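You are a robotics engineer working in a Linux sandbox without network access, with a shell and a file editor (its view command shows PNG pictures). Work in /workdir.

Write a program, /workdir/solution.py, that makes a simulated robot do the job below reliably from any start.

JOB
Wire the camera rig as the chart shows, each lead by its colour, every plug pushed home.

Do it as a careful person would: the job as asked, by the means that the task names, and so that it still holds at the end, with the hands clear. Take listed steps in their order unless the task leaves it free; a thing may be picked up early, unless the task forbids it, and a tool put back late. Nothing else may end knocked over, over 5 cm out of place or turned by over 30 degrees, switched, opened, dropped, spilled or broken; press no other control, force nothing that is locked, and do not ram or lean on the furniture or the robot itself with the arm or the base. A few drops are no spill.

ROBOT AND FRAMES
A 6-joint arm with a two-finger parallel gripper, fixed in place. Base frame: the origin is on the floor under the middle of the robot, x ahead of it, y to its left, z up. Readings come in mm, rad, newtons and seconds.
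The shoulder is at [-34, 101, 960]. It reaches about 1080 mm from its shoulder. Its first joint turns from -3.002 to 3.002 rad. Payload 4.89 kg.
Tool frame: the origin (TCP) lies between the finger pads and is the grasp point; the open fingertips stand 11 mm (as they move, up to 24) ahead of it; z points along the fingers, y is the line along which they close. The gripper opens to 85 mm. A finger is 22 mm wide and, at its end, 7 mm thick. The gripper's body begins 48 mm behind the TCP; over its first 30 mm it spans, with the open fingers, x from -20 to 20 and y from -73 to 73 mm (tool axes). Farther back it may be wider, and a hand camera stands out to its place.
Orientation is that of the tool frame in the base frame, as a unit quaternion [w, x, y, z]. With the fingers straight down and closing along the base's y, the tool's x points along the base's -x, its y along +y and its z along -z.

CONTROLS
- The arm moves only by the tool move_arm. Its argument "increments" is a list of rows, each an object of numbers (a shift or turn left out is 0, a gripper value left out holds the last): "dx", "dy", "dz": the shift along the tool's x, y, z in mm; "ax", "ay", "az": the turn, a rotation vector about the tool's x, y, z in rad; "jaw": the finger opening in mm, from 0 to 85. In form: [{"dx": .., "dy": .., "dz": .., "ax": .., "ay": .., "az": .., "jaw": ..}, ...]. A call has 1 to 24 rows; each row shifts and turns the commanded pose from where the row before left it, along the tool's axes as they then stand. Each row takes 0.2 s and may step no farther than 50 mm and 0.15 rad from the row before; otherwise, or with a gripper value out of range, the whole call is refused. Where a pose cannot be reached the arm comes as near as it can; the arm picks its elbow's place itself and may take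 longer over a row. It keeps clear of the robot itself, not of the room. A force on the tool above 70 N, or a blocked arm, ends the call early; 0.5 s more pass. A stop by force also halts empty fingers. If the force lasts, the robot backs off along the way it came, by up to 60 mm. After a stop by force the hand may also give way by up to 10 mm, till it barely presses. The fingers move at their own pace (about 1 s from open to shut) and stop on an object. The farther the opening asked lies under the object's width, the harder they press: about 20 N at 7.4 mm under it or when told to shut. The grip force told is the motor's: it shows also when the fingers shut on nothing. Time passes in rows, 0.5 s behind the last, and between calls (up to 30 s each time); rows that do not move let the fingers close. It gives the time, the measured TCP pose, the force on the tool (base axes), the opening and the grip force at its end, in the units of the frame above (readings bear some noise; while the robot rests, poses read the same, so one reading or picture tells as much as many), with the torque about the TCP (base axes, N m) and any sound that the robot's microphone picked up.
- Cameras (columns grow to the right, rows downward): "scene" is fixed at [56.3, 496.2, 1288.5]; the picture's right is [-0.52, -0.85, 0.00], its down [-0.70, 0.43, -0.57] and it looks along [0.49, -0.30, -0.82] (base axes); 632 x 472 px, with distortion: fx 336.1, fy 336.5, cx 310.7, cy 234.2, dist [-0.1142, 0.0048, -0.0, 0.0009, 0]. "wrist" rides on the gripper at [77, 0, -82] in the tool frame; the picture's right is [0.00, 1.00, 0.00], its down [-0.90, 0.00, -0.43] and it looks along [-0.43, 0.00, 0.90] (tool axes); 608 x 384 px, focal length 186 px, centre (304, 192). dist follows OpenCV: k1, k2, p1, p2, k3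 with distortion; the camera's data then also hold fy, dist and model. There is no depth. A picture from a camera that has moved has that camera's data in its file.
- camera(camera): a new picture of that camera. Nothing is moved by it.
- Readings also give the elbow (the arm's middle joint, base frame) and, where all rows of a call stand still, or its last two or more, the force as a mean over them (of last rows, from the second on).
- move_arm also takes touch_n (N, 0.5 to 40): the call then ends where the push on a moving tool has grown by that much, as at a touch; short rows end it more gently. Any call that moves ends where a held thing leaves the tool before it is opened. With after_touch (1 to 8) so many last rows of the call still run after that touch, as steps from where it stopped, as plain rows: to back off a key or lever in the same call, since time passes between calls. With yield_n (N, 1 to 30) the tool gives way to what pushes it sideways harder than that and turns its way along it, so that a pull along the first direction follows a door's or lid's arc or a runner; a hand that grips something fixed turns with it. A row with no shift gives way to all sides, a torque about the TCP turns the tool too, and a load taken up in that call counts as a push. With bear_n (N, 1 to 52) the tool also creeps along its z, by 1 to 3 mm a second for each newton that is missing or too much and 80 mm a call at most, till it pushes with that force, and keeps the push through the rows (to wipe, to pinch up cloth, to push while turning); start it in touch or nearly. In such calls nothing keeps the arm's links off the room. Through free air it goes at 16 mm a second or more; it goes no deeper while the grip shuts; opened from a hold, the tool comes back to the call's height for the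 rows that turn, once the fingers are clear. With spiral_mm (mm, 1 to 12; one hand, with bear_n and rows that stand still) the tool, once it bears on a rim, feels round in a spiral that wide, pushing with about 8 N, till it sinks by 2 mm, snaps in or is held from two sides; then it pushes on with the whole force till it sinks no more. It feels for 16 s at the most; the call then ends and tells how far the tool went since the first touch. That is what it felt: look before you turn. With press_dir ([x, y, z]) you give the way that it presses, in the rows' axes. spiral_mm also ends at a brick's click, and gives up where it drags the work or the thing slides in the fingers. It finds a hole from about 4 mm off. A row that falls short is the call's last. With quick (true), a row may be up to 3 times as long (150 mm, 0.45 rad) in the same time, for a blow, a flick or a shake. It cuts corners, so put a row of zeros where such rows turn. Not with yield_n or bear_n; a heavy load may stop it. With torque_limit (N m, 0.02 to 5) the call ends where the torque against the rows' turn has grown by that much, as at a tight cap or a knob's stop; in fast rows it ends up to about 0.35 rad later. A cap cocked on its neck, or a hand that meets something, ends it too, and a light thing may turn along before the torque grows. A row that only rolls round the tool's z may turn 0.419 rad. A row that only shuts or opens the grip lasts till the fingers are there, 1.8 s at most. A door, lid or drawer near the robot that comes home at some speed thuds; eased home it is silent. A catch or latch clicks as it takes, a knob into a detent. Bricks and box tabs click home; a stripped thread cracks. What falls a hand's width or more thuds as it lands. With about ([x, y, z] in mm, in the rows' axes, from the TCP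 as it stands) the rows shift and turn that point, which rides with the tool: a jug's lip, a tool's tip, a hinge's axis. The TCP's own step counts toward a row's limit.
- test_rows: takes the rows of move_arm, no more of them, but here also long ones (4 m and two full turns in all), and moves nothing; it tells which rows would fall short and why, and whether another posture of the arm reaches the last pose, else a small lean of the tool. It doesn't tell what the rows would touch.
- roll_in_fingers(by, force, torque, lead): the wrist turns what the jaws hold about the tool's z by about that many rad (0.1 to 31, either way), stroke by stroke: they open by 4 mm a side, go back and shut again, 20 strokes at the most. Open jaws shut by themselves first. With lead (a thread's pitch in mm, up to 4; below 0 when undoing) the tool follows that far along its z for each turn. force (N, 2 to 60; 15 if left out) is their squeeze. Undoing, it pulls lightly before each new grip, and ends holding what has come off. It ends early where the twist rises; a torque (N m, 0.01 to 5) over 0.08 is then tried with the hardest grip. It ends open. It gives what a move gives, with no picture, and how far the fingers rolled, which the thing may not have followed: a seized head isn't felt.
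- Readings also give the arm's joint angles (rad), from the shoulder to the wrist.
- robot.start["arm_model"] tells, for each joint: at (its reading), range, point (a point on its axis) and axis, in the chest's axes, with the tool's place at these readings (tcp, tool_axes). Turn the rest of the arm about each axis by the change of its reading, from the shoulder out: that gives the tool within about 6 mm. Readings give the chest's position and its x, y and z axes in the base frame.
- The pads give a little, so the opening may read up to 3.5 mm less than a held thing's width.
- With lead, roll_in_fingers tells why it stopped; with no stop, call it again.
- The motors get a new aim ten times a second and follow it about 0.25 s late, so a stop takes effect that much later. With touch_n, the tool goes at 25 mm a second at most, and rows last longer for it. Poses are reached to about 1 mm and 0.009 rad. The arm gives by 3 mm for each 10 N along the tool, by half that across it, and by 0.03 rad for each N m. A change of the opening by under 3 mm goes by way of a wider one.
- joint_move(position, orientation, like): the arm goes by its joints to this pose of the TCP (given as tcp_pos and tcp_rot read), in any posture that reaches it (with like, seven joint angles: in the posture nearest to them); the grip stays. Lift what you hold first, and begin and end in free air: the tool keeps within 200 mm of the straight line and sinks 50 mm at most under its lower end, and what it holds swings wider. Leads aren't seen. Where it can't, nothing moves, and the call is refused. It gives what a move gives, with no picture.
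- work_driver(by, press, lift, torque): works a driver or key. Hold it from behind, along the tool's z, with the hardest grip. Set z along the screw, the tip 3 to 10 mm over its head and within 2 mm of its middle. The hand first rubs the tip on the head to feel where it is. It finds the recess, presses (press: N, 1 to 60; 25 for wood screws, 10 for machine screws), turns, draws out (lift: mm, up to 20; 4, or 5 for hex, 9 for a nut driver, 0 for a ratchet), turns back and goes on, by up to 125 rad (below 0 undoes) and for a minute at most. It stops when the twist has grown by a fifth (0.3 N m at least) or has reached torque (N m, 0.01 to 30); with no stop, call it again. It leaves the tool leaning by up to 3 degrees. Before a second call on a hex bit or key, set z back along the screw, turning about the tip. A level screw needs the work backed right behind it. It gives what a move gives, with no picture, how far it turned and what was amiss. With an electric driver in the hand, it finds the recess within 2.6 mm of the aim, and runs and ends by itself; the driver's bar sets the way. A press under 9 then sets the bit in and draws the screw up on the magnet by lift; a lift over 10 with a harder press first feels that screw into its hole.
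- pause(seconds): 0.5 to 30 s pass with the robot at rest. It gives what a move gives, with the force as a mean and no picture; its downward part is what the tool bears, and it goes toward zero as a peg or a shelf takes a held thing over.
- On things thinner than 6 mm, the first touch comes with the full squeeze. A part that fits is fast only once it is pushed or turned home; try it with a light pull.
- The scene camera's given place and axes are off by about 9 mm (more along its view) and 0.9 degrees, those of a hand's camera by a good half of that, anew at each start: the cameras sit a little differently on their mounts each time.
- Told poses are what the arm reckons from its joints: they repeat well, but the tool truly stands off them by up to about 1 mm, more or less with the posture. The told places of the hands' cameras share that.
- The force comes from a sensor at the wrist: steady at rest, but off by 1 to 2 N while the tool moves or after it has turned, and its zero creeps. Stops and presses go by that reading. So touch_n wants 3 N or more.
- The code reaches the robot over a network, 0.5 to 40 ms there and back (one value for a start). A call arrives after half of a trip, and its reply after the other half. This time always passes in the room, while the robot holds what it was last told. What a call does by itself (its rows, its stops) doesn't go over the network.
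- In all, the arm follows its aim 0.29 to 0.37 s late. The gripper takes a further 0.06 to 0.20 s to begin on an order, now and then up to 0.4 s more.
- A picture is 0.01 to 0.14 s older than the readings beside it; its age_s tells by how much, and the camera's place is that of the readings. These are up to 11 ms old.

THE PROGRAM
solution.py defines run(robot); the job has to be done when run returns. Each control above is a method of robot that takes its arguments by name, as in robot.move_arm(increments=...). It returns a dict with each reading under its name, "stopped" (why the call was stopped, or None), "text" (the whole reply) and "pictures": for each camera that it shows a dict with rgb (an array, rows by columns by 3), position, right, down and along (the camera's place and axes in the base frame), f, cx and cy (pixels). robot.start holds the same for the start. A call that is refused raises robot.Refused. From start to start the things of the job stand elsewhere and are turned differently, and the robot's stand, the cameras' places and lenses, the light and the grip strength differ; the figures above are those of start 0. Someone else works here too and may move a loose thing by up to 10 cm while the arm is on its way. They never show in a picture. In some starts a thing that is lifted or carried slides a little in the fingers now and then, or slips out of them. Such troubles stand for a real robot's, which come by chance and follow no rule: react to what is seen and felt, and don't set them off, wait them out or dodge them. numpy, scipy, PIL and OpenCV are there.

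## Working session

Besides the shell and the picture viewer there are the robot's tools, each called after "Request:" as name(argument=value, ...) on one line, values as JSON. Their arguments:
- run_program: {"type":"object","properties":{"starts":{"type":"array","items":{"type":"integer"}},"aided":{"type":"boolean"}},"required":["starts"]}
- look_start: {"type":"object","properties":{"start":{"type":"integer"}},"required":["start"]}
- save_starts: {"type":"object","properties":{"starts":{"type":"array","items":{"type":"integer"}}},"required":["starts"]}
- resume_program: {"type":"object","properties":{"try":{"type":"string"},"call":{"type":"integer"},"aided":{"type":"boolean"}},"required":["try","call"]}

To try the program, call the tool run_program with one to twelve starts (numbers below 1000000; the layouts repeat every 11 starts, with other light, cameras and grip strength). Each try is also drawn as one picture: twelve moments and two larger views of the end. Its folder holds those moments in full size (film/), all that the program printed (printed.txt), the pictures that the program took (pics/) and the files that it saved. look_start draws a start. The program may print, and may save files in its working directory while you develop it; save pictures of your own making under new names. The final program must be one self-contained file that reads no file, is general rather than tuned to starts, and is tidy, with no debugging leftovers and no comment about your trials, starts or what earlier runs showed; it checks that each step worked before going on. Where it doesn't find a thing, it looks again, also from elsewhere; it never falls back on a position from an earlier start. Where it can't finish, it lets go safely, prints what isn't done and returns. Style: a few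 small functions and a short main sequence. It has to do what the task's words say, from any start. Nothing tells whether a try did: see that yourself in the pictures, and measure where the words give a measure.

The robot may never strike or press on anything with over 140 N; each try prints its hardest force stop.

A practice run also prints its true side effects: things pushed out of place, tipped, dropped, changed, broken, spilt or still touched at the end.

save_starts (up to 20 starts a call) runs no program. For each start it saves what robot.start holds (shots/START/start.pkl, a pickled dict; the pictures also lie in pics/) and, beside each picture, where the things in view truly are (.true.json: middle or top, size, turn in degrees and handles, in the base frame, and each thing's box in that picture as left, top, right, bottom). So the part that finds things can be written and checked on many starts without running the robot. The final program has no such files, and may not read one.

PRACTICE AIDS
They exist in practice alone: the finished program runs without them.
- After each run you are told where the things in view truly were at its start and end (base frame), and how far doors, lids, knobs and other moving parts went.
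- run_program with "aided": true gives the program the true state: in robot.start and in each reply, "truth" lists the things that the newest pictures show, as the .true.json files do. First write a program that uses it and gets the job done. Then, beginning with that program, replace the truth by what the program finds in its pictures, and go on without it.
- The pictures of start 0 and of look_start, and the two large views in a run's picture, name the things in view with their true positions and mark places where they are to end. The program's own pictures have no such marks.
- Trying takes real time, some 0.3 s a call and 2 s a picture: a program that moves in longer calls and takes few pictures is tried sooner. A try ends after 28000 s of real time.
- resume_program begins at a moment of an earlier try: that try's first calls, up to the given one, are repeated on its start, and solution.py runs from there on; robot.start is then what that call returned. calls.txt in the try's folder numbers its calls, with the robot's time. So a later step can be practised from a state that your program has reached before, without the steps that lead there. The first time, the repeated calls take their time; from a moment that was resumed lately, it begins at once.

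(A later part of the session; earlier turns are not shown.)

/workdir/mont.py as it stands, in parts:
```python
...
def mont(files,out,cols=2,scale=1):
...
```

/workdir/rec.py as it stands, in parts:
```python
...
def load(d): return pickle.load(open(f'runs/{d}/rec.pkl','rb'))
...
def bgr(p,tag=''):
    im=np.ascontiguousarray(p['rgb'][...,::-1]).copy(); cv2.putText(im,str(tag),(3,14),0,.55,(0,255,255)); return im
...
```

```bash
cd /workdir; cat src/c_rig.py src/d_scene.py
```

```text
# ---------------------------------------------------------------- finding the rig

def sharpen_corners(grey, corners):
    """Move the four sides of a bright quadrangle onto its edges."""
    along, out = np.linspace(0.2, 0.8, 7), np.arange(-2.5, 2.6, 0.25)
    lines = []
    for a, b in zip(corners, np.roll(corners, -1, 0)):
        normal = np.array([b[1] - a[1], a[0] - b[0]]) / (np.linalg.norm(b - a) + 1e-9)
        normal *= np.sign(normal @ (a - corners.mean(0)))
        profile = sample(grey, a + along[:, None, None] * (b - a) + out[:, None] * normal)
        fall = np.clip(-np.diff(profile, axis=1), 0, None) ** 2
        slope, offset = np.polyfit(along, fall @ (out[1:] - 0.125) / (fall.sum(1) + 1e-6), 1)
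        lines.append(np.cross([*(a + offset * normal), 1], [*(b + (offset + slope) * normal), 1]))
    meets = np.cross(np.roll(lines, 1, 0), lines)
    return meets[:, :2] / (meets[:, 2:] + 1e-12)


def white_squares(view):
    """The sockets' white squares: their corners in the picture and in the room."""
    grey = view.rgb.min(2)
    smooth, window = cv2.GaussianBlur(grey, (0, 0), 0.8), np.ones((15, 15), np.uint8)
    high, low = cv2.dilate(smooth, window), cv2.erode(smooth, window)
    bright = ((grey > (high + low) / 2) & (high > 1.6 * low + 10)).astype(np.uint8)
    found = []
    for outline in cv2.findContours(bright, cv2.RETR_LIST, cv2.CHAIN_APPROX_NONE)[0]:
        area, hull = -cv2.contourArea(outline, True), cv2.convexHull(outline)
        if not 60 < area < 4000 or len(hull) < 4:
            continue
        corners = cv2.approxPolyN(hull.astype(np.float32), 4).reshape(-1, 2)
        if len(corners) != 4 or area < 0.85 * cv2.contourArea(corners):
            continue
        corners = sharpen_corners(grey, sharpen_corners(grey, corners.astype(float)))
        if not np.all(view.rays(corners)[:, 2] < -0.2):
            continue
        unit = view.on_level(corners, view.place[2] - 1) - view.place
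        sides = np.linalg.norm(unit - np.roll(unit, 1, 0), axis=1)
        diagonals = np.linalg.norm(unit[:2] - unit[2:], axis=1) / np.sqrt(2)
        if np.ptp([*sides, *diagonals]) < 0.13 * sides.mean():
            found.append((corners, view.place + unit * SQUARE / sides.mean()))
    return found


def guess_rig(view):
    """A first place (x, y, z, yaw) of the rig from one picture, or None."""
    squares = white_squares(view)
    best, most = None, 6
    for pixels, room in squares:
        for z in room[0, 2] + np.array([-12, -6, 0, 6, 12]):
            hub, top = (np.array([view.on_level(p, level).mean(0) for p, _ in squares])
                        for level in (z, z + SOCKETS[6, 2]))
            start = view.on_level(pixels, z).mean(0)
            for end in hub:
                gaps = np.linalg.norm(end - start) / 50
                yaw = wrap(np.arctan2(*(end - start)[1::-1]) + np.pi / 2)
                if gaps < 2.5 or abs(gaps - round(gaps)) > 0.1 or abs(yaw) > 0.8:
                    continue
                for first in range(6 - round(gaps)):
                    places = (SOCKETS - SOCKETS[first]) @ turn(z=yaw).T + start
                    misses = [np.linalg.norm((hub if k < 6 else top) - place, axis=1).min()
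                              for k, place in enumerate(places)]
                    score = np.clip(1.2 - np.array(misses) / 15, 0, 1).sum()
                    if score > most:
                        best, most = np.array([*places[:6].mean(0), yaw]), score
    return best


def matched_corners(view, rig, reach):
    """Pairs of a square's corners on the rig and in the picture."""
    axes, pairs = turn(z=rig[3]), []
    for pixels, _ in white_squares(view):
        for socket in SOCKETS:
            local = (view.on_level(pixels, rig[2] + socket[2]) - rig[:3]) @ axes
            spread = local - local.mean(0)
            if np.linalg.norm(local.mean(0) - socket) < reach and np.abs(np.abs(spread[:, :2]) - 12).max() < 2.5:
                pairs += zip(socket + np.sign(spread) * [SQUARE / 2, SQUARE / 2, 0], pixels)
    return tuple(map(np.array, zip(*pairs))) if pairs else (np.zeros((0, 3)), np.zeros((0, 2)))


def fit_rig_and_mount(views, rig, mount):
    """Adjust the rig's place and the camera's seat on the hand to all the squares seen."""
    def misses(x):
        out = [x[4:7] / 30, x[7:] / 0.05]
        for view, (local, pixels) in zip(views, matches):
            view.remount(x[4:])
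            out.append((view.pixels(local @ turn(z=x[3]).T + x[:3]) - pixels).ravel())
        return np.concatenate(out)

    x = np.concatenate([rig, mount])
    for reach in (22, 6):
        matches = [matched_corners(view, x[:4], reach) for view in views]
        x = least_squares(misses, x, loss="soft_l1", f_scale=0.4, x_scale=[1, 1, 1, 0.005] + [1] * 3 + [0.005] * 3).x
        left = misses(x)
    good = sum(len(local) >= 12 for local, _ in matches) >= 4 and np.median(np.abs(left)) < 0.5
    print("cal", x.round(4), [len(m[0]) // 4 for m in matches], left.std())  # DEV
    return (x[:4], x[4:]) if good else None


def find_rig(arm):
    """Find the rig, then measure it and the camera's seat from several sides."""
    for x, y, z in ((620, 120, 1010), (680, 60, 980), (560, 200, 980), (600, -120, 1030), (600, 360, 1030)):
        arm.move([x, y, z, 0, 0], jaw=85.0, settle=1)
        views = [arm.look()]
        rig = guess_rig(views[0])
        print("guess", rig)  # DEV
        if rig is None:
            continue
        for offset in ([40, 0, 115, 1.2, 0], [40, 0, 115, -1.2, 0], [40, 0, 100, 0, -0.5],
                       [70, 0, 115, 0, 0.35], [60, 0, 115, 0, 0]):
            arm.move(np.add([*rig, 0], offset), settle=2)
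            views.append(arm.look())
        fitted = fit_rig_and_mount(views, rig, arm.mount)
        if fitted:
            rig, arm.mount = fitted
            return rig, views
    return None, None


# ---------------------------------------------------------------- the table, the rig and the chart

class Scene:
    """Where the fixed things stand, and the colour cast of the light."""

    def __init__(self, rig, views):
        self.origin, self.yaw, self.axes = rig[:3], rig[3], turn(z=rig[3])
        self.sockets = self.room(SOCKETS)
        self.table = rig[2] - HUB_HEIGHT
        whites = self.room((SOCKETS[:, None] + [[7, 7, 0], [-7, 7, 0], [7, -7, 0], [-7, -7, 0]]).reshape(-1, 3))
        white = np.nanmedian([[sample(v.rgb[..., c], v.pixels(whites), np.nan) for v in views]
                              for c in range(3)], axis=(1, 2))
        self.gain = (160 / white).astype(np.float32)
        self.front, self.middle = self.table_edges(views)
        self.plugged = {}

    def room(self, local):
        return np.asarray(local) @ self.axes.T + self.origin

    def local(self, points):
        return (np.asarray(points) - self.origin) @ self.axes

    def table_edges(self, views):
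        """The x of the table's front edge and the y of its middle."""
        def steps(xs, ys, axis):
            grid = np.stack(np.broadcast_arrays(xs[:, None], ys[None], self.table), -1)
            total = 0
            for view in views:
                top = np.log(sample(view.rgb[..., 2], view.pixels(grid), np.nan) + 20)
                top = np.moveaxis(top, axis, 0)
                total = total + np.percentile(np.nan_to_num(top[6:] - top[:-6]), (35, 65), axis=1)
            return np.maximum(total[0], -total[1])

        xs = self.origin[0] + np.arange(-230.0, -70.0)
        front = xs[3 + np.argmax(steps(xs, self.origin[1] + np.arange(-400.0, 400.0, 8), 0))]
        ys = self.origin[1] + np.arange(-90.0, 90.0)
        xs = front + np.arange(20.0, 260.0, 6)
        both = steps(xs, ys + TABLE_HALF, 1) + steps(xs, ys - TABLE_HALF, 1)
        return front, ys[3 + np.argmax(both)]

    def chart_point(self, left, up):
        """A point on the chart's face, from the middle of its foot."""
        return np.stack(np.broadcast_arrays(self.front + CHART_FOOT + up * np.sin(CHART_LEAN), self.middle + left,
                                            self.table + up * np.cos(CHART_LEAN)), -1)

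    def on_table(self, points, margin=0.0):
        x, y = points[..., 0] - self.front, points[..., 1] - self.middle
        return (x > margin) & (x < TABLE_DEPTH - margin) & (np.abs(y) < TABLE_HALF - margin)

    def rig_distance(self, points, boxes=None):
        boxes = RIG_BOXES if boxes is None else boxes
        local = self.local(points)[..., None, :]
        outside = np.maximum(boxes[:, 0] - local, local - boxes[:, 1])
        return (np.linalg.norm(np.maximum(outside, 0), axis=-1) + np.minimum(outside.max(-1), 0)).min(-1)

    def chart_distance(self, points):
        d = points - self.chart_point(0, 0)
        face = np.maximum(d[..., 2] * np.sin(CHART_LEAN) - d[..., 0] * np.cos(CHART_LEAN), -d[..., 0])
        outside = np.stack([face, np.abs(d[..., 1]) - CHART_HALF, d[..., 2] - CHART_TOP], -1)
        return np.linalg.norm(np.maximum(outside, 0), axis=-1) + np.minimum(outside.max(-1), 0)

    def surface(self, view, pixels, above=0.0):
        """Where the rays meet the table or the rig, raised by `above`, and which box they meet (-1: none)."""
        rays = view.rays(pixels)
        rays[..., 2] = np.minimum(rays[..., 2], -1e-3)
        depth = (self.table + above - view.place[2]) / rays[..., 2]
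        which = np.full(depth.shape, -1)
        start, local = self.local(view.place - above * UP), rays @ self.axes + 1e-9
        for k, box in enumerate(RIG_BOXES):
            low, high = (box[0] - start) / local, (box[1] - start) / local
            enter, leave = np.minimum(low, high).max(-1), np.maximum(low, high).min(-1)
            nearer = (enter < leave) & (enter > 0) & (enter < depth)
            depth, which = np.where(nearer, enter, depth), np.where(nearer, k, which)
        return view.place + rays * depth[..., None], which


def hue_maps(rgb):
    """Hue in degrees, colourfulness and saturation of a white-balanced picture."""
    hue, saturation, _ = cv2.split(cv2.cvtColor(cv2.GaussianBlur(rgb, (0, 0), 0.7), cv2.COLOR_RGB2HSV))
    return hue, np.ptp(rgb, axis=2), saturation


def hue_match(hue, colour):
    low, high = HUES[colour]
    return (hue - low) % 360 < high - low


def read_chart(scene, view):
    """For each colour, the numbers of its device socket and its hub socket; None if unclear."""
    grid = scene.chart_point(np.arange(200.0, -200.0, -1)[None], np.arange(60.0, 260.0)[:, None])
    pixels = view.pixels(grid).astype(np.float32)
    hue, chroma, saturation = hue_maps(cv2.remap(view.rgb * scene.gain, pixels, None, cv2.INTER_LINEAR))
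    lines = {}
    for colour in HUES:
        mask = (hue_match(hue, colour) & (saturation > 0.24) & (chroma > 20)).astype(np.uint8)
        depth = cv2.GaussianBlur(mask * chroma, (0, 0), 3)
        peaks = np.argwhere((depth == cv2.dilate(depth, np.ones((21, 21)))) & (depth > 0.45 * depth.max()))
        pairs = [(a, b) for a in peaks for b in peaks if b[0] - a[0] > 90]
        if not pairs:
            return None
        lines[colour] = max(pairs, key=lambda pair: min(depth[tuple(end)] for end in pair))
    ends = np.array(list(lines.values()))
    if np.ptp(ends[..., 0], axis=0).max() > 20 or np.diff(np.sort(ends[..., 1], 0), axis=0).min() < 25:
        return None
    ranks = ends[..., 1].argsort(0).argsort(0)
    return {colour: (int(6 + device), int(hub)) for colour, (hub, device) in zip(lines, ranks)}
```

```bash
cd /workdir; cat src/e_plugs.py src/f_plan.py
```

```text
# ---------------------------------------------------------------- seeing plugs

BODY_CORNERS = np.array([[x * (13 - a), y * (7 - b), z * (7 - c)] for x in (-1, 1) for y in (-1, 1)
                         for z in (-1, 1) for a, b, c in 0.9 * (1 - np.eye(3))])


class Plug:
    """A plug as seen: the middle of its body, its heading, how far the pin dips, its roll."""

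    def __init__(self, colour, state, misfit=0.0):
        self.colour, self.state, self.misfit = colour, np.array(state, float), misfit
        self.place, self.heading = self.state[:3], wrap(self.state[3])
        self.dip, self.roll = self.state[4], wrap(4 * self.state[5]) / 4
        self.axes = turn(z=self.heading) @ turn(y=self.dip) @ turn(x=self.roll)
        self.blade_upright = True

    def points(self, local):
        return np.asarray(local, float) @ self.axes.T + self.place

    def __repr__(self):  # DEV
        return "%s %s m%.3f" % (self.colour, np.r_[self.place, np.degrees([self.heading, self.dip, self.roll])].round(1), self.misfit)  # DEV


def colour_maps(scene, view):
    """For each colour, how much of each pixel it covers (0 to 1)."""
    if not hasattr(view, "covers"):
        rgb = view.rgb * scene.gain
        hue, chroma, saturation = hue_maps(rgb)
        grid = np.stack(np.meshgrid(*(np.arange(0.0, n, 2) for n in hue.shape[::-1])), -1)
        housing = np.isin(scene.surface(view, grid)[1], (3, 4)).astype(np.uint8)
        housing = cv2.dilate(cv2.resize(housing, hue.shape[::-1]), np.ones((5, 5))) > 0
        soft_hue, _, soft_saturation = hue_maps(cv2.GaussianBlur(rgb, (0, 0), 1.0))
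        view.covers, view.dark = {}, cv2.GaussianBlur(rgb.max(2), (0, 0), 0.7) < 42
        for colour in HUES:
            match = hue_match(hue, colour) & (chroma > 6)
            if colour == "blue":
                match &= ~housing | (soft_hue + 30 * soft_saturation > 232.5)
            amount = cv2.GaussianBlur(np.where(match, chroma, 0), (0, 0), 0.5)
            strong = amount * (saturation > (0.45 if colour in ("red", "orange", "yellow") else 0.24))
            level = cv2.dilate(strong, cv2.getStructuringElement(cv2.MORPH_ELLIPSE, (5, 5)))
            view.covers[colour] = np.clip(amount / np.maximum(level, 16), 0, 1) * (level > 13)
    return view.covers


def hull_depth(corners, pixels):
    """How far, in pixels, each pixel lies inside the convex hull of the corners."""
    hull = corners[cv2.convexHull(corners.astype(np.float32), returnPoints=False)[:, 0]]
    sides = np.roll(hull, -1, 0) - hull
    inward = np.column_stack([-sides[:, 1], sides[:, 0]]) / (np.linalg.norm(sides, axis=1, keepdims=True) + 1e-9)
    return (pixels @ inward.T - (hull * inward).sum(1)).min(1)


def rod_depth(view, ends, radii, pixels):
    """The same for a round, tapering rod."""
    a, b = view.pixels(ends)
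    part = np.clip((pixels - a) @ (b - a) / ((b - a) @ (b - a) + 1e-9), 0, 1)
    radius = (radii[0] + part * (radii[1] - radii[0])) * view.f / ((ends[0] - view.place) @ view.axes[:, 2])
    return radius - np.linalg.norm(pixels - a - part[:, None] * (b - a), axis=1)


class Patch:
    """The pixels round a plug in one picture."""

    def __init__(self, scene, view, colour, place, radius=32):
        covers = colour_maps(scene, view)
        self.view, self.scale = view, view.f / max((place - view.place) @ view.axes[:, 2], 40)
        u, v = view.pixels(place)
        reach = radius * self.scale * np.hypot(1, np.linalg.norm([u, v] - view.middle) / view.f)
        rows, columns = np.indices(view.dark.shape)
        hidden = view.dark | (sum(covers[c] for c in HUES if c != colour) > 0.4)
        use = (np.hypot(columns - u, rows - v) < reach) & (~hidden | (covers[colour] > 0.5))
        self.pixels = np.column_stack([columns[use], rows[use]]).astype(float)
        self.cover = np.clip(covers[colour][use] * 1.25 - 0.125, 0, 1)

    def misses(self, plug, blur):
        """The plug's outline, softened by `blur` mm, against the colour seen."""
        view, soft = self.view, max(0.35, blur * self.scale)
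        depth = np.maximum(hull_depth(view.pixels(plug.points(BODY_CORNERS)), self.pixels),
                           rod_depth(view, plug.points([[-13, 0, 0], [-22, 0, 0]]), (3.8, 2.7), self.pixels))
        misses = 0.5 + 0.5 * np.tanh(depth / soft / 2) - self.cover
        pin = rod_depth(view, plug.points([[15, 0, 0], [22, 0, 0]]), (PIN_SPAN[plug.colour],) * 2, self.pixels)
        in_front = (view.place - plug.points([13, 0, 0])) @ plug.axes[:, 0] > 0
        return misses * (1 - in_front * np.clip(pin + 0.5, 0, 1) * (misses > 0)) / self.scale


def fit_plug(patches, guess, slack, blurs=(1.5, 0.2)):
    """Fit a plug to the patches; `slack` is how far it may be off: ahead, aside, up, heading, dip, roll."""
    free = np.flatnonzero(slack)
    slack = np.asarray(slack, float)[free]

    def plug_at(x):
        change = np.zeros(6)
        change[free] = x * slack
        change[:3] = turn(z=guess.heading) @ change[:3]
        return Plug(guess.colour, guess.state + change)

    def misses(x, blur):
        return np.concatenate([patch.misses(plug_at(x), blur) for patch in patches] + [x])

    x = np.zeros(len(free))
    for blur in blurs:
        x = least_squares(lambda y: misses(y - 1, blur), x + 1, diff_step=0.004, max_nfev=14, ftol=1e-3).x - 1
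    plug = plug_at(x)
    plug.misfit = np.sum(misses(x, blurs[-1]) ** 2) / len(patches) / 400
    plug.blade_upright = guess.blade_upright
    return plug


def spot_plugs(scene, view, colour):
    """The loose plugs of a colour in a picture from above, taken as lying flat."""
    mask = (colour_maps(scene, view)[colour] > 0.5).astype(np.uint8)
    thickness = cv2.GaussianBlur(cv2.distanceTransform(mask, cv2.DIST_L2, 5), (0, 0), 1.0)
    peaks = np.argwhere((thickness == cv2.dilate(thickness, np.ones((5, 5)))) & (thickness > 1.4))
    plugs = []
    for peak in sorted(peaks, key=lambda peak: -thickness[tuple(peak)]):
        place = scene.surface(view, peak[None, ::-1].astype(float), 7.0)[0][0]
        radius = thickness[tuple(peak)] * ((place - view.place) @ view.axes[:, 2]) / view.f
        sight = np.linspace(place, view.place, 30)
        if not (4.2 < radius < 18 and scene.on_table(place, -5) and scene.chart_distance(sight).min() > 0):
            continue
        if any(np.linalg.norm(place - plug.place) < 12 for plug in plugs):
            continue
        patches = [Patch(scene, view, colour, place)]
        turned = [Plug(colour, [*place, heading, 0, 0]) for heading in np.arange(12) * np.pi / 6]
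        turned.sort(key=lambda plug: np.sum(patches[0].misses(plug, 1.0) ** 2))
        fits = [fit_plug(patches, plug, [6, 6, 0, 0.5, 0, 0]) for plug in turned[:3]]
        plug = min(fits, key=lambda plug: plug.misfit)
        if filled(scene, view, plug) > 0.6 and all(np.linalg.norm(plug.place - p.place) > 10 for p in plugs):
            plugs.append(plug)
    return plugs


def filled(scene, view, plug):
    """The share of a plug's body that shows its colour."""
    inner = np.array([[x, y, 0] for x in (-9, -4.5, 0, 4.5, 9) for y in (-4, 0, 4)])
    return np.mean(sample(colour_maps(scene, view)[plug.colour], view.pixels(plug.points(inner))) > 0.5)


# ---------------------------------------------------------------- reach and clearance

def arm_links(pose):
    """The wrist's and the forearm's joints at a pose, or None where the arm can't take it."""
    axes = tool_axes(pose)
    wrist = pose[:3] - 242.1 * axes[:, 2]
    x, y, z = wrist - SHOULDER
    if np.hypot(x, y) < 290:
        return None
    pan = np.arctan2(y, x) - np.arcsin(134 / np.hypot(x, y))
    tip, swing, spin = Rotation.from_matrix(turn(z=pose[3] - pan) @ turn(y=pose[4])).as_euler("YXZ")
    link = 100 * (np.cos(tip) * flat(pan) - np.sin(tip) * UP)
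    out, up = (wrist - link - SHOULDER) @ flat(pan), z - link[2]
    if not 260 < np.hypot(out, up) < 800 or abs(spin) > 2.88 or abs(pose[3] - pan - spin) > 2 or abs(swing) > 1.25:
        return None
    bend = np.arccos((out ** 2 + up ** 2 - 425 ** 2 - 392 ** 2) / (2 * 425 * 392))
    lift = np.arctan2(out, up) - np.arctan2(392 * np.sin(bend), 425 + 392 * np.cos(bend))
    if not -1.0 < lift + bend - tip < 4.6:
        return None
    elbow = SHOULDER + 425 * (np.sin(lift) * flat(pan) + np.cos(lift) * UP)
    forearm = wrist - link - 127 * flat(pan + np.pi / 2)
    return np.array([wrist, wrist - link, forearm, 0.75 * forearm + 0.25 * elbow, (forearm + elbow) / 2])


def hand_balls(opening):
    """Balls (x, y, z, radius) in the tool frame that fill the hand; the first twelve are the fingers."""
    half = opening / 2
    fingers = [[x, side * (half + 3.5), z, 4] for x in (-7.5, 7.5) for side in (-1, 1) for z in (20, 5, -10)]
    links = [[0, side * y, z, r] for side in (-1, 1)
             for y, z, r in ((half + 14, -26, 16), (half / 2 + 34, -48, 17), (46, -72, 22))]
    body = [[0, 0, -64, 24], [0, 0, -100, 40], [0, 0, -140, 42], [0, 0, -190, 46], [86, 0, -92, 30], [55, 0, -112, 22]]
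    return np.array(fingers + links + body, float)


def clearance(scene, pose, opening, cables=0.0):
    """The least gap between the robot and the fixed things; below zero where the pose won't do.

    Plugs in their sockets count as fixed, with `cables` mm of their cables.
    """
    links = arm_links(pose)
    if links is None:
        return -100.0
    balls = hand_balls(opening)
    places = np.vstack([balls[:, :3] @ tool_axes(pose).T + pose[:3], links])
    radii = np.concatenate([balls[:, 3], [64, 64, 60, 48, 48]])
    posts = [[SOCKETS[k] - [8, 8, 0], SOCKETS[k] + [8, 8, 38 + cables]] for k in scene.plugged]
    gaps = np.minimum(scene.rig_distance(places, np.array([*RIG_BOXES, *posts])),
                      np.minimum(scene.chart_distance(places), scene.front + TABLE_DEPTH - places[:, 0]) - 10)
    gaps[12:] = np.minimum(gaps[12:], places[12:, 2] - scene.table)
    return (gaps - radii).min()


def with_yaws(pose):
    """The same pose with each winding of the wrist."""
    return [np.array([*pose[:3], wrap(pose[3]) + k * 2 * np.pi, pose[4]]) for k in (0, -1, 1)]


def best_winding(scene, pose, opening, cables=0.0):
    """The pose, wound so that the wrist can take it, and its clearance."""
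    return max(((p, clearance(scene, p, opening, cables)) for p in with_yaws(pose)), key=lambda pair: pair[1])


def raised(pose, by):
    return np.asarray(pose, float) + [0, 0, by, 0, 0]


def route(scene, start, goal, opening, height):
    """Poses that lead up from the start, across at least that high over the table, and down to the goal."""
    ways = []
    for extra in (0, 50, 110):
        z = max(start[2], goal[2], scene.table + height) + extra
        first, last = raised(start, z - start[2]), raised(goal, z - goal[2])
        upright = [np.array([*first[:4], 0]), np.array([*last[:4], 0])]
        nearer = [p - [70, 0, 0, 0, 0] for p in upright]
        home = np.array([scene.origin[0], (first[1] + last[1]) / 2, z, (first[3] + last[3]) / 2, 0])
        ways += [[first, *via, last, goal] for via in ([], upright[:1], upright[1:], upright, nearer, [home])]

    def worst(way):
        return min(clearance(scene, pose, opening) for pose in between(way[:-1], 35))

    return next((way for way in ways if worst(way) > 10), None) or max(ways, key=worst)


class Hold:
    """How a plug sits in the fingers."""

    def __init__(self, plug, place, axes):
        self.plug = plug
        self.place, pin = axes.T @ (plug.place - place), axes.T @ plug.axes[:, 0]
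        self.reversed = pin[0] < 0
        self.lean = np.arctan2(pin[2], abs(pin[0])) * (-1 if self.reversed else 1)
        self.tip = self.place + (13 + PIN_LENGTH[plug.colour]) * pin

    def lying(self, place, heading):
        """The tool pose at which the plug lies level there."""
        pose = np.array([0, 0, 0, heading + (0 if self.reversed else np.pi), self.lean])
        pose[:3] = place - tool_axes(pose) @ self.place
        return pose

    def upright(self, tip, yaw):
        """The tool pose at which the plug points down with its tip there."""
        pose = np.array([0, 0, 0, yaw, self.lean - np.pi / 2])
        pose[:3] = tip - tool_axes(pose) @ self.tip
        return pose


def grip_pose(plug, lean, reverse=False, under=4.5):
    """The tool pose with the finger ends behind the body's front and that far under its middle."""
    angle = lean + plug.dip
    ahead = 10 - FINGER_REACH * np.sin(angle) - FINGER_HALF * np.cos(angle) if lean else 0.0
    place = plug.place + ahead * flat(plug.heading)
    place[2] += FINGER_REACH * np.cos(lean) + FINGER_HALF * np.sin(lean) - under
    return np.array([*place, plug.heading + (0 if reverse else np.pi), lean])
```

```bash
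cd /workdir; cat e4.py src/dev.py lib.py rec.py mont.py; cat runs/006_start1/printed.txt; cat runs/006_start1/calls.txt | cut -c1-200
```

```text
def travel(arm,scene,goal,opening=85,height=170,**kw):
    goal=best_winding(scene,np.array(goal,float),opening)[0]
    return arm.move(*route(scene,arm.pose,goal,opening,height),**kw)
def info(arm,tag):
    r=arm.reply; print(tag,len(REC.log)-1,arm.pose.round(2),'F',r['force'],'w',r['width'],r['grasp_force'],[l for l in r['text'].split('\n') if not any(l.startswith(k) for k in ('clock','tcp_','force','ft_','width','grasp','joint','elbow','chest','mean'))])
def run(robot):
    np.set_printoptions(suppress=True,precision=2,linewidth=200)
    arm=Arm(robot)
    rig,views=find_rig(arm)
    x,y,z,_=rig
    sides=[]
    for s in (1,-1):
        arm.move([x+90,y+s*300,z+186,0,0.15],settle=1); sides.append(arm.look())
    scene=Scene(rig,views+sides)
    print(scene.front,scene.middle)
    plugs=spot_plugs(scene,sides[1],'blue'); print(plugs)
    plug=min(plugs,key=lambda p:p.place[1])
    vs=[]
    for ahead,aside,up in ((25,30,60),(-65,-35,70)):
        p=plug.place+turn(z=plug.heading)@[ahead,aside,up]
        travel(arm,scene,[*p,plug.heading+np.pi,0],height=60,settle=1); vs.append(arm.look())
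    plug=fit_plug([Patch(scene,v,plug.colour,plug.place) for v in vs],plug,[8,8,8,.5,.3,.3]); print(plug)
    pose,gap=best_winding(scene,grip_pose(plug,1.1),30); print(pose,gap)
    travel(arm,scene,raised(pose,30),30,height=100,jaw=30.,settle=2); v=arm.look()
    plug=fit_plug([Patch(scene,v,plug.colour,plug.place)],plug,[8,8,0,.5,0,0]); print(plug)
    pose,gap=best_winding(scene,grip_pose(plug,1.1),30)
    arm.move(raised(pose,8),step=15); arm.move(pose,step=2,touch_n=5,settle=0); info(arm,'down'); print(pose)
    arm.jaw(0.); info(arm,'shut'); v=arm.look()
    plug=fit_plug([Patch(scene,v,plug.colour,plug.place)],plug,[8,8,0,.5,0,0]); print(plug)
    hold=Hold(plug,arm.place,arm.axes); print(hold.place,hold.lean,hold.tip)
    up=hold.upright(scene.sockets[6]+12*UP,scene.yaw+np.pi/2)
    arm.move(raised(arm.pose,100)); robot.camera(camera='scene')
    arm.move([plug.place[0]+30,plug.place[1],scene.table+450,0,up[4]],step=30); robot.camera(camera='scene'); arm.look(); info(arm,'hang')
    land=scene.room([10,142+290,0])
    arm.move([*land[:2],scene.table+450,up[3],up[4]],step=30,settle=3); robot.camera(camera='scene')
    arm.move([land[0],land[1]-50,scene.table+350,up[3],up[4]],step=20); robot.camera(camera='scene')
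    arm.move(raised(up,50),up,step=20,settle=2); robot.camera(camera='scene'); v=arm.look(); info(arm,'hover'); print(up)
    loc,pix=matched_corners(v,rig,6); print((v.on_level(pix,0)*0+np.array([v.on_level(p,scene.origin[2]+l[2]) for l,p in zip(loc,pix)])-scene.room(loc)).reshape(-1,4,3).mean(1))
    arm.move(raised(up,-10),step=5,settle=2); info(arm,'near'); arm.look()
    for k in range(11,25):
        arm.move(raised(up,-k),step=5,settle=2); info(arm,'push %d'%k)
        if arm.reply['force'][2]>22: break
    arm.look()
    arm.jaw(26.); info(arm,'open'); arm.look()
    back=arm.pose.copy(); back[:3]-=50*arm.axes[:,2]
    arm.move(back,step=15); arm.look()
    arm.move(raised(back,100)); robot.camera(camera='scene')
    travel(arm,scene,[x+90,y+200,z+186,0,0.15],jaw=85.,settle=1); arm.look(); robot.camera(camera='scene')


_run = run
def run(robot):
    import pickle, time, traceback
    class Rec:
        def __init__(s):
            s.start = robot.start; s.Refused = robot.Refused; s.log = [("start", {}, robot.start)]
        def __getattr__(s, name):
            def call(**kw):
                r = getattr(robot, name)(**kw)
                s.log.append((name, kw, r))
                if r.get("stopped"): print("   [%d] stopped: %s" % (len(s.log) - 1, r["stopped"]))
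                return r
            return call
    global REC
    REC = Rec()
    try:
        _run(REC)
    finally:
        pickle.dump(REC.log, open("rec.pkl", "wb"))
import glob
from rec import *
for f in sorted(glob.glob('src/[a-z]_*.py')): exec(compile(open(f).read(),f,'exec'))
np.set_printoptions(suppress=True,linewidth=170,precision=2)
def draw(view,plugs,tag='',k=1,box=None):
    im=cv2.resize(np.clip(view.rgb[...,::-1],0,255).astype(np.uint8),None,fx=k,fy=k,interpolation=cv2.INTER_CUBIC)
    P=lambda u:((u+.5)*k*8-4).astype(np.int32)
    for p in plugs:
        u=view.pixels(p.points(BODY_CORNERS)); h=cv2.convexHull(P(u))
        cv2.polylines(im,[h],True,(255,255,255),1,cv2.LINE_AA,3)
        cv2.polylines(im,[P(view.pixels(p.points([[13,0,0],[13+PIN_LENGTH[p.colour],0,0]])))],False,(255,255,0),1,cv2.LINE_AA,3)
    if box is not None:
        u,v=(view.pixels(box[0])*k).astype(int); r=box[1]*k
        im=cv2.copyMakeBorder(im,r,r,r,r,0)[max(v,0):max(v,0)+2*r,max(u,0):max(u,0)+2*r].copy()
        if im.size==0: im=np.zeros((8,8,3),np.uint8)
    cv2.putText(im,str(tag),(3,14),0,.5,(0,255,255))
    return im
import pickle,numpy as np,cv2,sys
from mont import mont
def load(d): return pickle.load(open(f'runs/{d}/rec.pkl','rb'))
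def pics(log,cam='wrist'): return [(i,r['pictures'][cam]) for i,(n,k,r) in enumerate(log) if n=='camera' and cam in r['pictures']]
def bgr(p,tag=''):
    im=np.ascontiguousarray(p['rgb'][...,::-1]).copy(); cv2.putText(im,str(tag),(3,14),0,.55,(0,255,255)); return im
if __name__=='__main__':
    log=load(sys.argv[1]); a,b=int(sys.argv[2]),int(sys.argv[3]); 
    ims=[bgr(p,i) for i,(n,k,r) in enumerate(log) if a<=i<=b and n=='camera' for p in r['pictures'].values()]
    mont(ims,'v/a.png',int(sys.argv[4]) if len(sys.argv)>4 else 3,float(sys.argv[5]) if len(sys.argv)>5 else 1)
import sys,cv2,numpy as np
def mont(files,out,cols=2,scale=1):
    ims=[cv2.imread(f) if isinstance(f,str) else f for f in files]
    ims=[cv2.resize(i,None,fx=scale,fy=scale,interpolation=cv2.INTER_CUBIC) for i in ims]
    h=max(i.shape[0] for i in ims);w=max(i.shape[1] for i in ims)
    rows=(len(ims)+cols-1)//cols
    M=np.zeros((rows*h,cols*w,3),np.uint8)
    for k,i in enumerate(ims):
        M[k//cols*h:k//cols*h+i.shape[0],k%cols*w:k%cols*w+i.shape[1]]=i
    cv2.imwrite(out,M)
if __name__=='__main__':
    mont(sys.argv[4:],sys.argv[1],int(sys.argv[2]),float(sys.argv[3]))
guess [579.69  95.96 772.69   0.14]
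cal [571.25  92.85 784.22   0.14  -2.7   -4.36 -10.35  -0.    -0.     0.  ] [11, 10, 10, 11, 10, 10] 0.2508136221370494
458.25216922731454 117.84640456135635
[blue [ 507.5 -178.4  747.2 -164.5    0.     0. ] m0.293, blue [ 518.9 -216.9  747.2 -164.2    0.     0. ] m0.242, blue [651.5 151.8 801.2 -98.6   0.    0. ] m0.277]
blue [ 518.8 -217.1  746.4 -163.4    7.     1.6] m0.168
[ 534.45 -212.42  762.56    0.29    1.1 ] 18.128073632128007
blue [ 518.  -217.1  746.4 -163.6    7.     1.6] m0.106
down 24 [ 534.   -212.6   763.1     0.28    1.1 ] F [0.3, 0.2, 0.0] w 30.0 0.0 []
[ 533.69 -212.52  762.56    0.29    1.1 ]
shut 25 [ 534.   -212.6   763.2     0.28    1.1 ] F [0.6, 0.1, 0.3] w 14.1 31.6 []
blue [ 518.3 -218.2  746.4 -163.3    7.     1.6] m0.115
[-7.37 -0.93 22.5 ] 1.2181062840291024 [ 0.23 -1.1  43.14]
hang 31 [ 549.9  -217.9  1190.4     0.     -0.35] F [1.7, 0.1, -2.9] w 14.1 32.0 []
hover 39 [680.4  237.6  857.3    1.72  -0.35] F [0.3, -1.6, -2.5] w 14.1 31.7 []
[680.59 237.3  856.99   1.71  -0.35]
[[0.48 0.16 0.  ]
 [0.07 0.11 0.  ]
 [0.3  0.28 0.  ]]
near 40 [680.4  237.3  847.4    1.72  -0.36] F [0.6, -1.3, -2.9] w 14.1 31.7 []
push 11 42 [680.7  237.8  845.6    1.71  -0.35] F [0.3, -1.7, -2.8] w 14.1 32.0 []
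push 12 43 [680.7  237.7  845.6    1.71  -0.36] F [-0.3, -1.1, -2.9] w 14.1 31.9 []
push 13 44 [681.5  236.   844.9    1.72  -0.36] F [0.7, -0.3, 0.9] w 14.1 31.8 []
push 14 45 [680.6  237.4  844.9    1.71  -0.34] F [2.9, -2.2, 2.8] w 14.1 31.3 []
push 15 46 [681.1  237.4  844.5    1.71  -0.36] F [0.8, -1.8, 9.3] w 14.1 31.4 []
push 16 47 [681.1  237.9  844.4    1.72  -0.36] F [2.1, -0.6, 15.7] w 14.1 31.8 []
push 17 48 [681.1  237.9  844.     1.71  -0.36] F [2.7, 3.3, 24.6] w 14.1 31.8 []
open 50 [681.   237.8  844.4    1.71  -0.36] F [-0.2, -1.6, -3.1] w 26.1 0.1 []
1 1.5 s move_arm
2 1.5 s camera
3 5.0 s move_arm
4 5.0 s camera
5 10.1 s move_arm
6 10.1 s camera
7 13.4 s move_arm
8 13.4 s camera
9 16.1 s move_arm
10 16.1 s camera
11 17.8 s move_arm
12 17.8 s camera
13 20.8 s move_arm
14 20.9 s camera
15 24.9 s move_arm
16 24.9 s camera
17 28.6 s move_arm
18 28.6 s camera
19 30.5 s move_arm
20 30.5 s camera
21 34.7 s move_arm
22 34.7 s camera
23 36.0 s move_arm
24 37.4 s move_arm
25 38.9 s move_arm
26 38.9 s camera
27 40.3 s move_arm
28 40.4 s camera
29 44.4 s move_arm
30 44.5 s camera
31 44.5 s camera
32 50.0 s move_arm
33 51.4 s move_arm
34 51.4 s camera
35 53.3 s move_arm
36 53.3 s camera
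37 58.4 s move_arm
38 58.4 s camera
39 58.5 s camera
40 60.1 s move_arm
41 60.2 s camera
42 61.4 s move_arm
43 62.7 s move_arm
44 64.0 s move_arm
45 65.2 s move_arm
46 66.5 s move_arm
47 67.8 s move_arm
48 69.0 s move_arm
49 69.0 s camera
50 71.1 s move_arm
51 71.2 s camera
52 72.6 s move_arm
53 72.6 s camera
54 73.9 s move_arm
55 73.9 s camera
56 78.2 s move_arm
57 78.2 s camera
58 78.2 s camera
```

```bash
cd /workdir; python3 rec.py 006_start1 18 58 3 1
```

```text
(no output)
```

View /workdir/v/a.png

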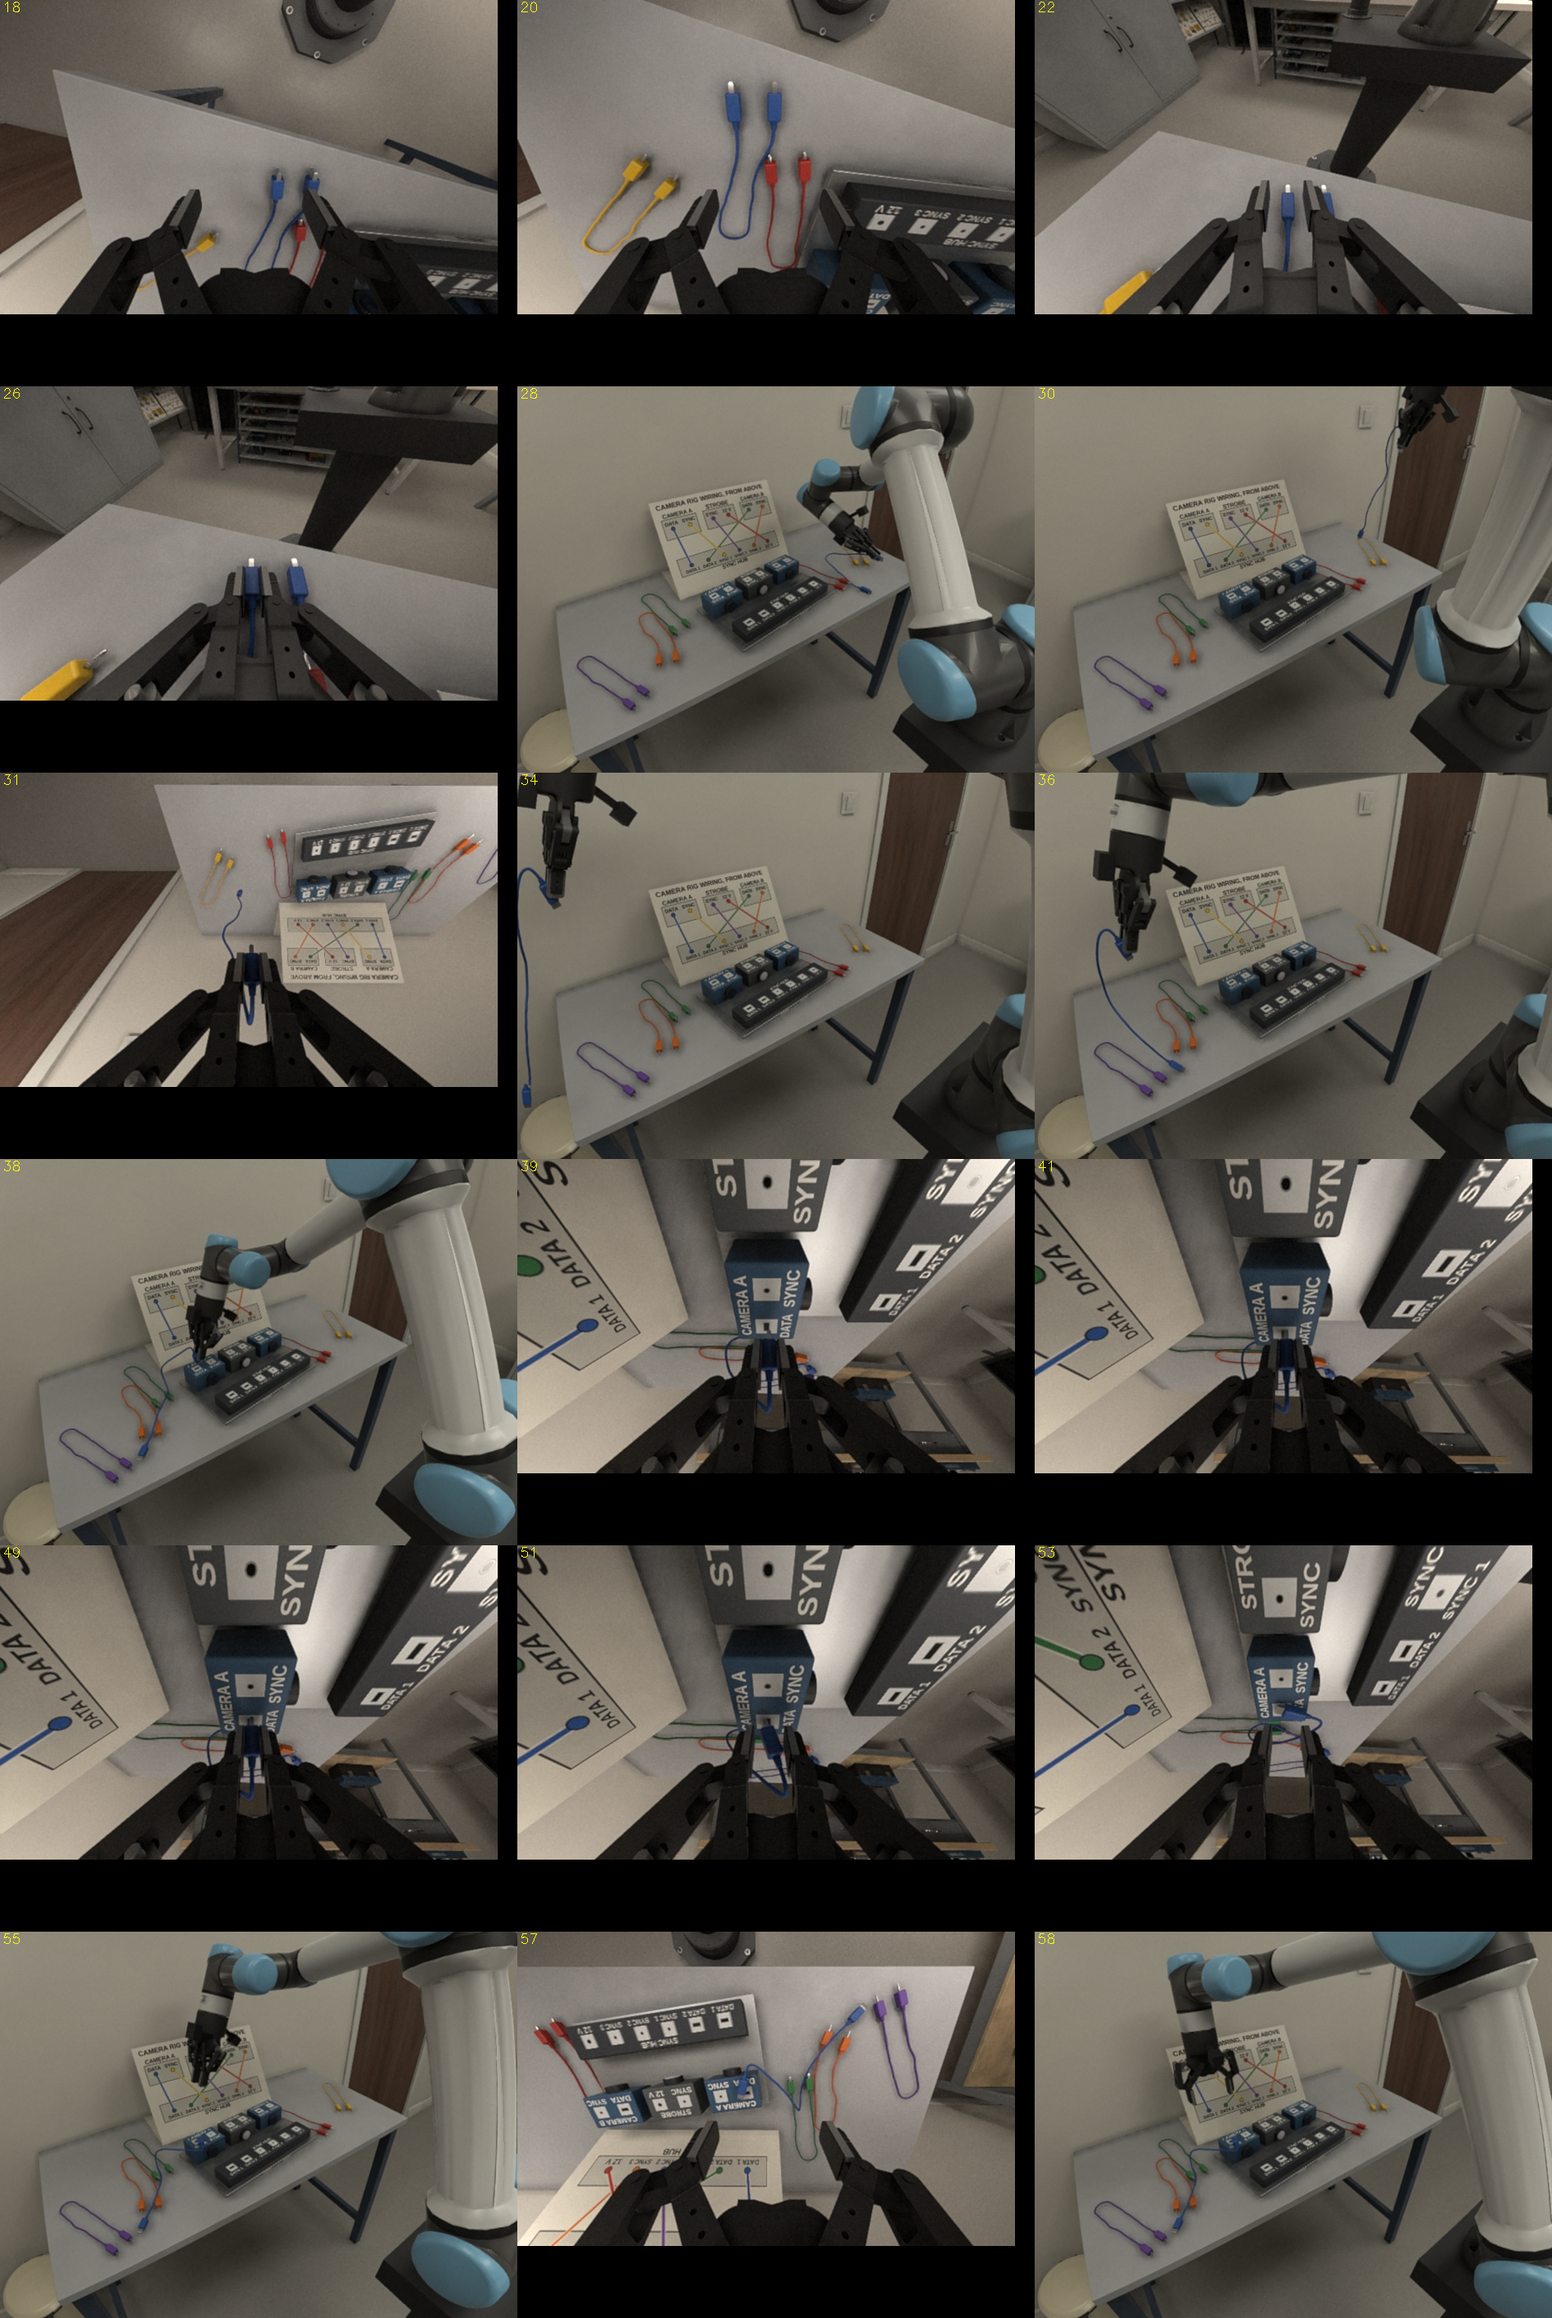

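```bash
cd /workdir; cat > t5.py <<'E'
from lib import *
log=load('006_start1')
ims=[]
for i,box in ((26,(264,190,344,300)),(31,(264,190,344,300)),(39,(264,190,344,300)),(41,(264,190,344,300)),(49,(264,190,344,300)),(51,(264,190,344,300))):
    im=bgr(log[i][2]['pictures']['wrist']); c=im[box[1]:box[3],box[0]:box[2]]
    c=(255*(c/255.)**0.6).astype(np.uint8)
    ims.append(cv2.resize(c,None,fx=5,fy=5,interpolation=cv2.INTER_CUBIC))
for i,box in ((34,(0,80,80,190)),(36,(70,140,150,250)),(38,(180,150,260,260))):
    im=bgr(log[i][2]['pictures']['scene']); c=im[box[1]:box[3],box[0]:box[2]]
    c=(255*(c/255.)**0.6).astype(np.uint8)
    ims.append(cv2.resize(c,None,fx=5,fy=5,interpolation=cv2.INTER_CUBIC))
mont(ims,'v/a.png',3)
E
python3 t5.py
```

```text
(no output)
```

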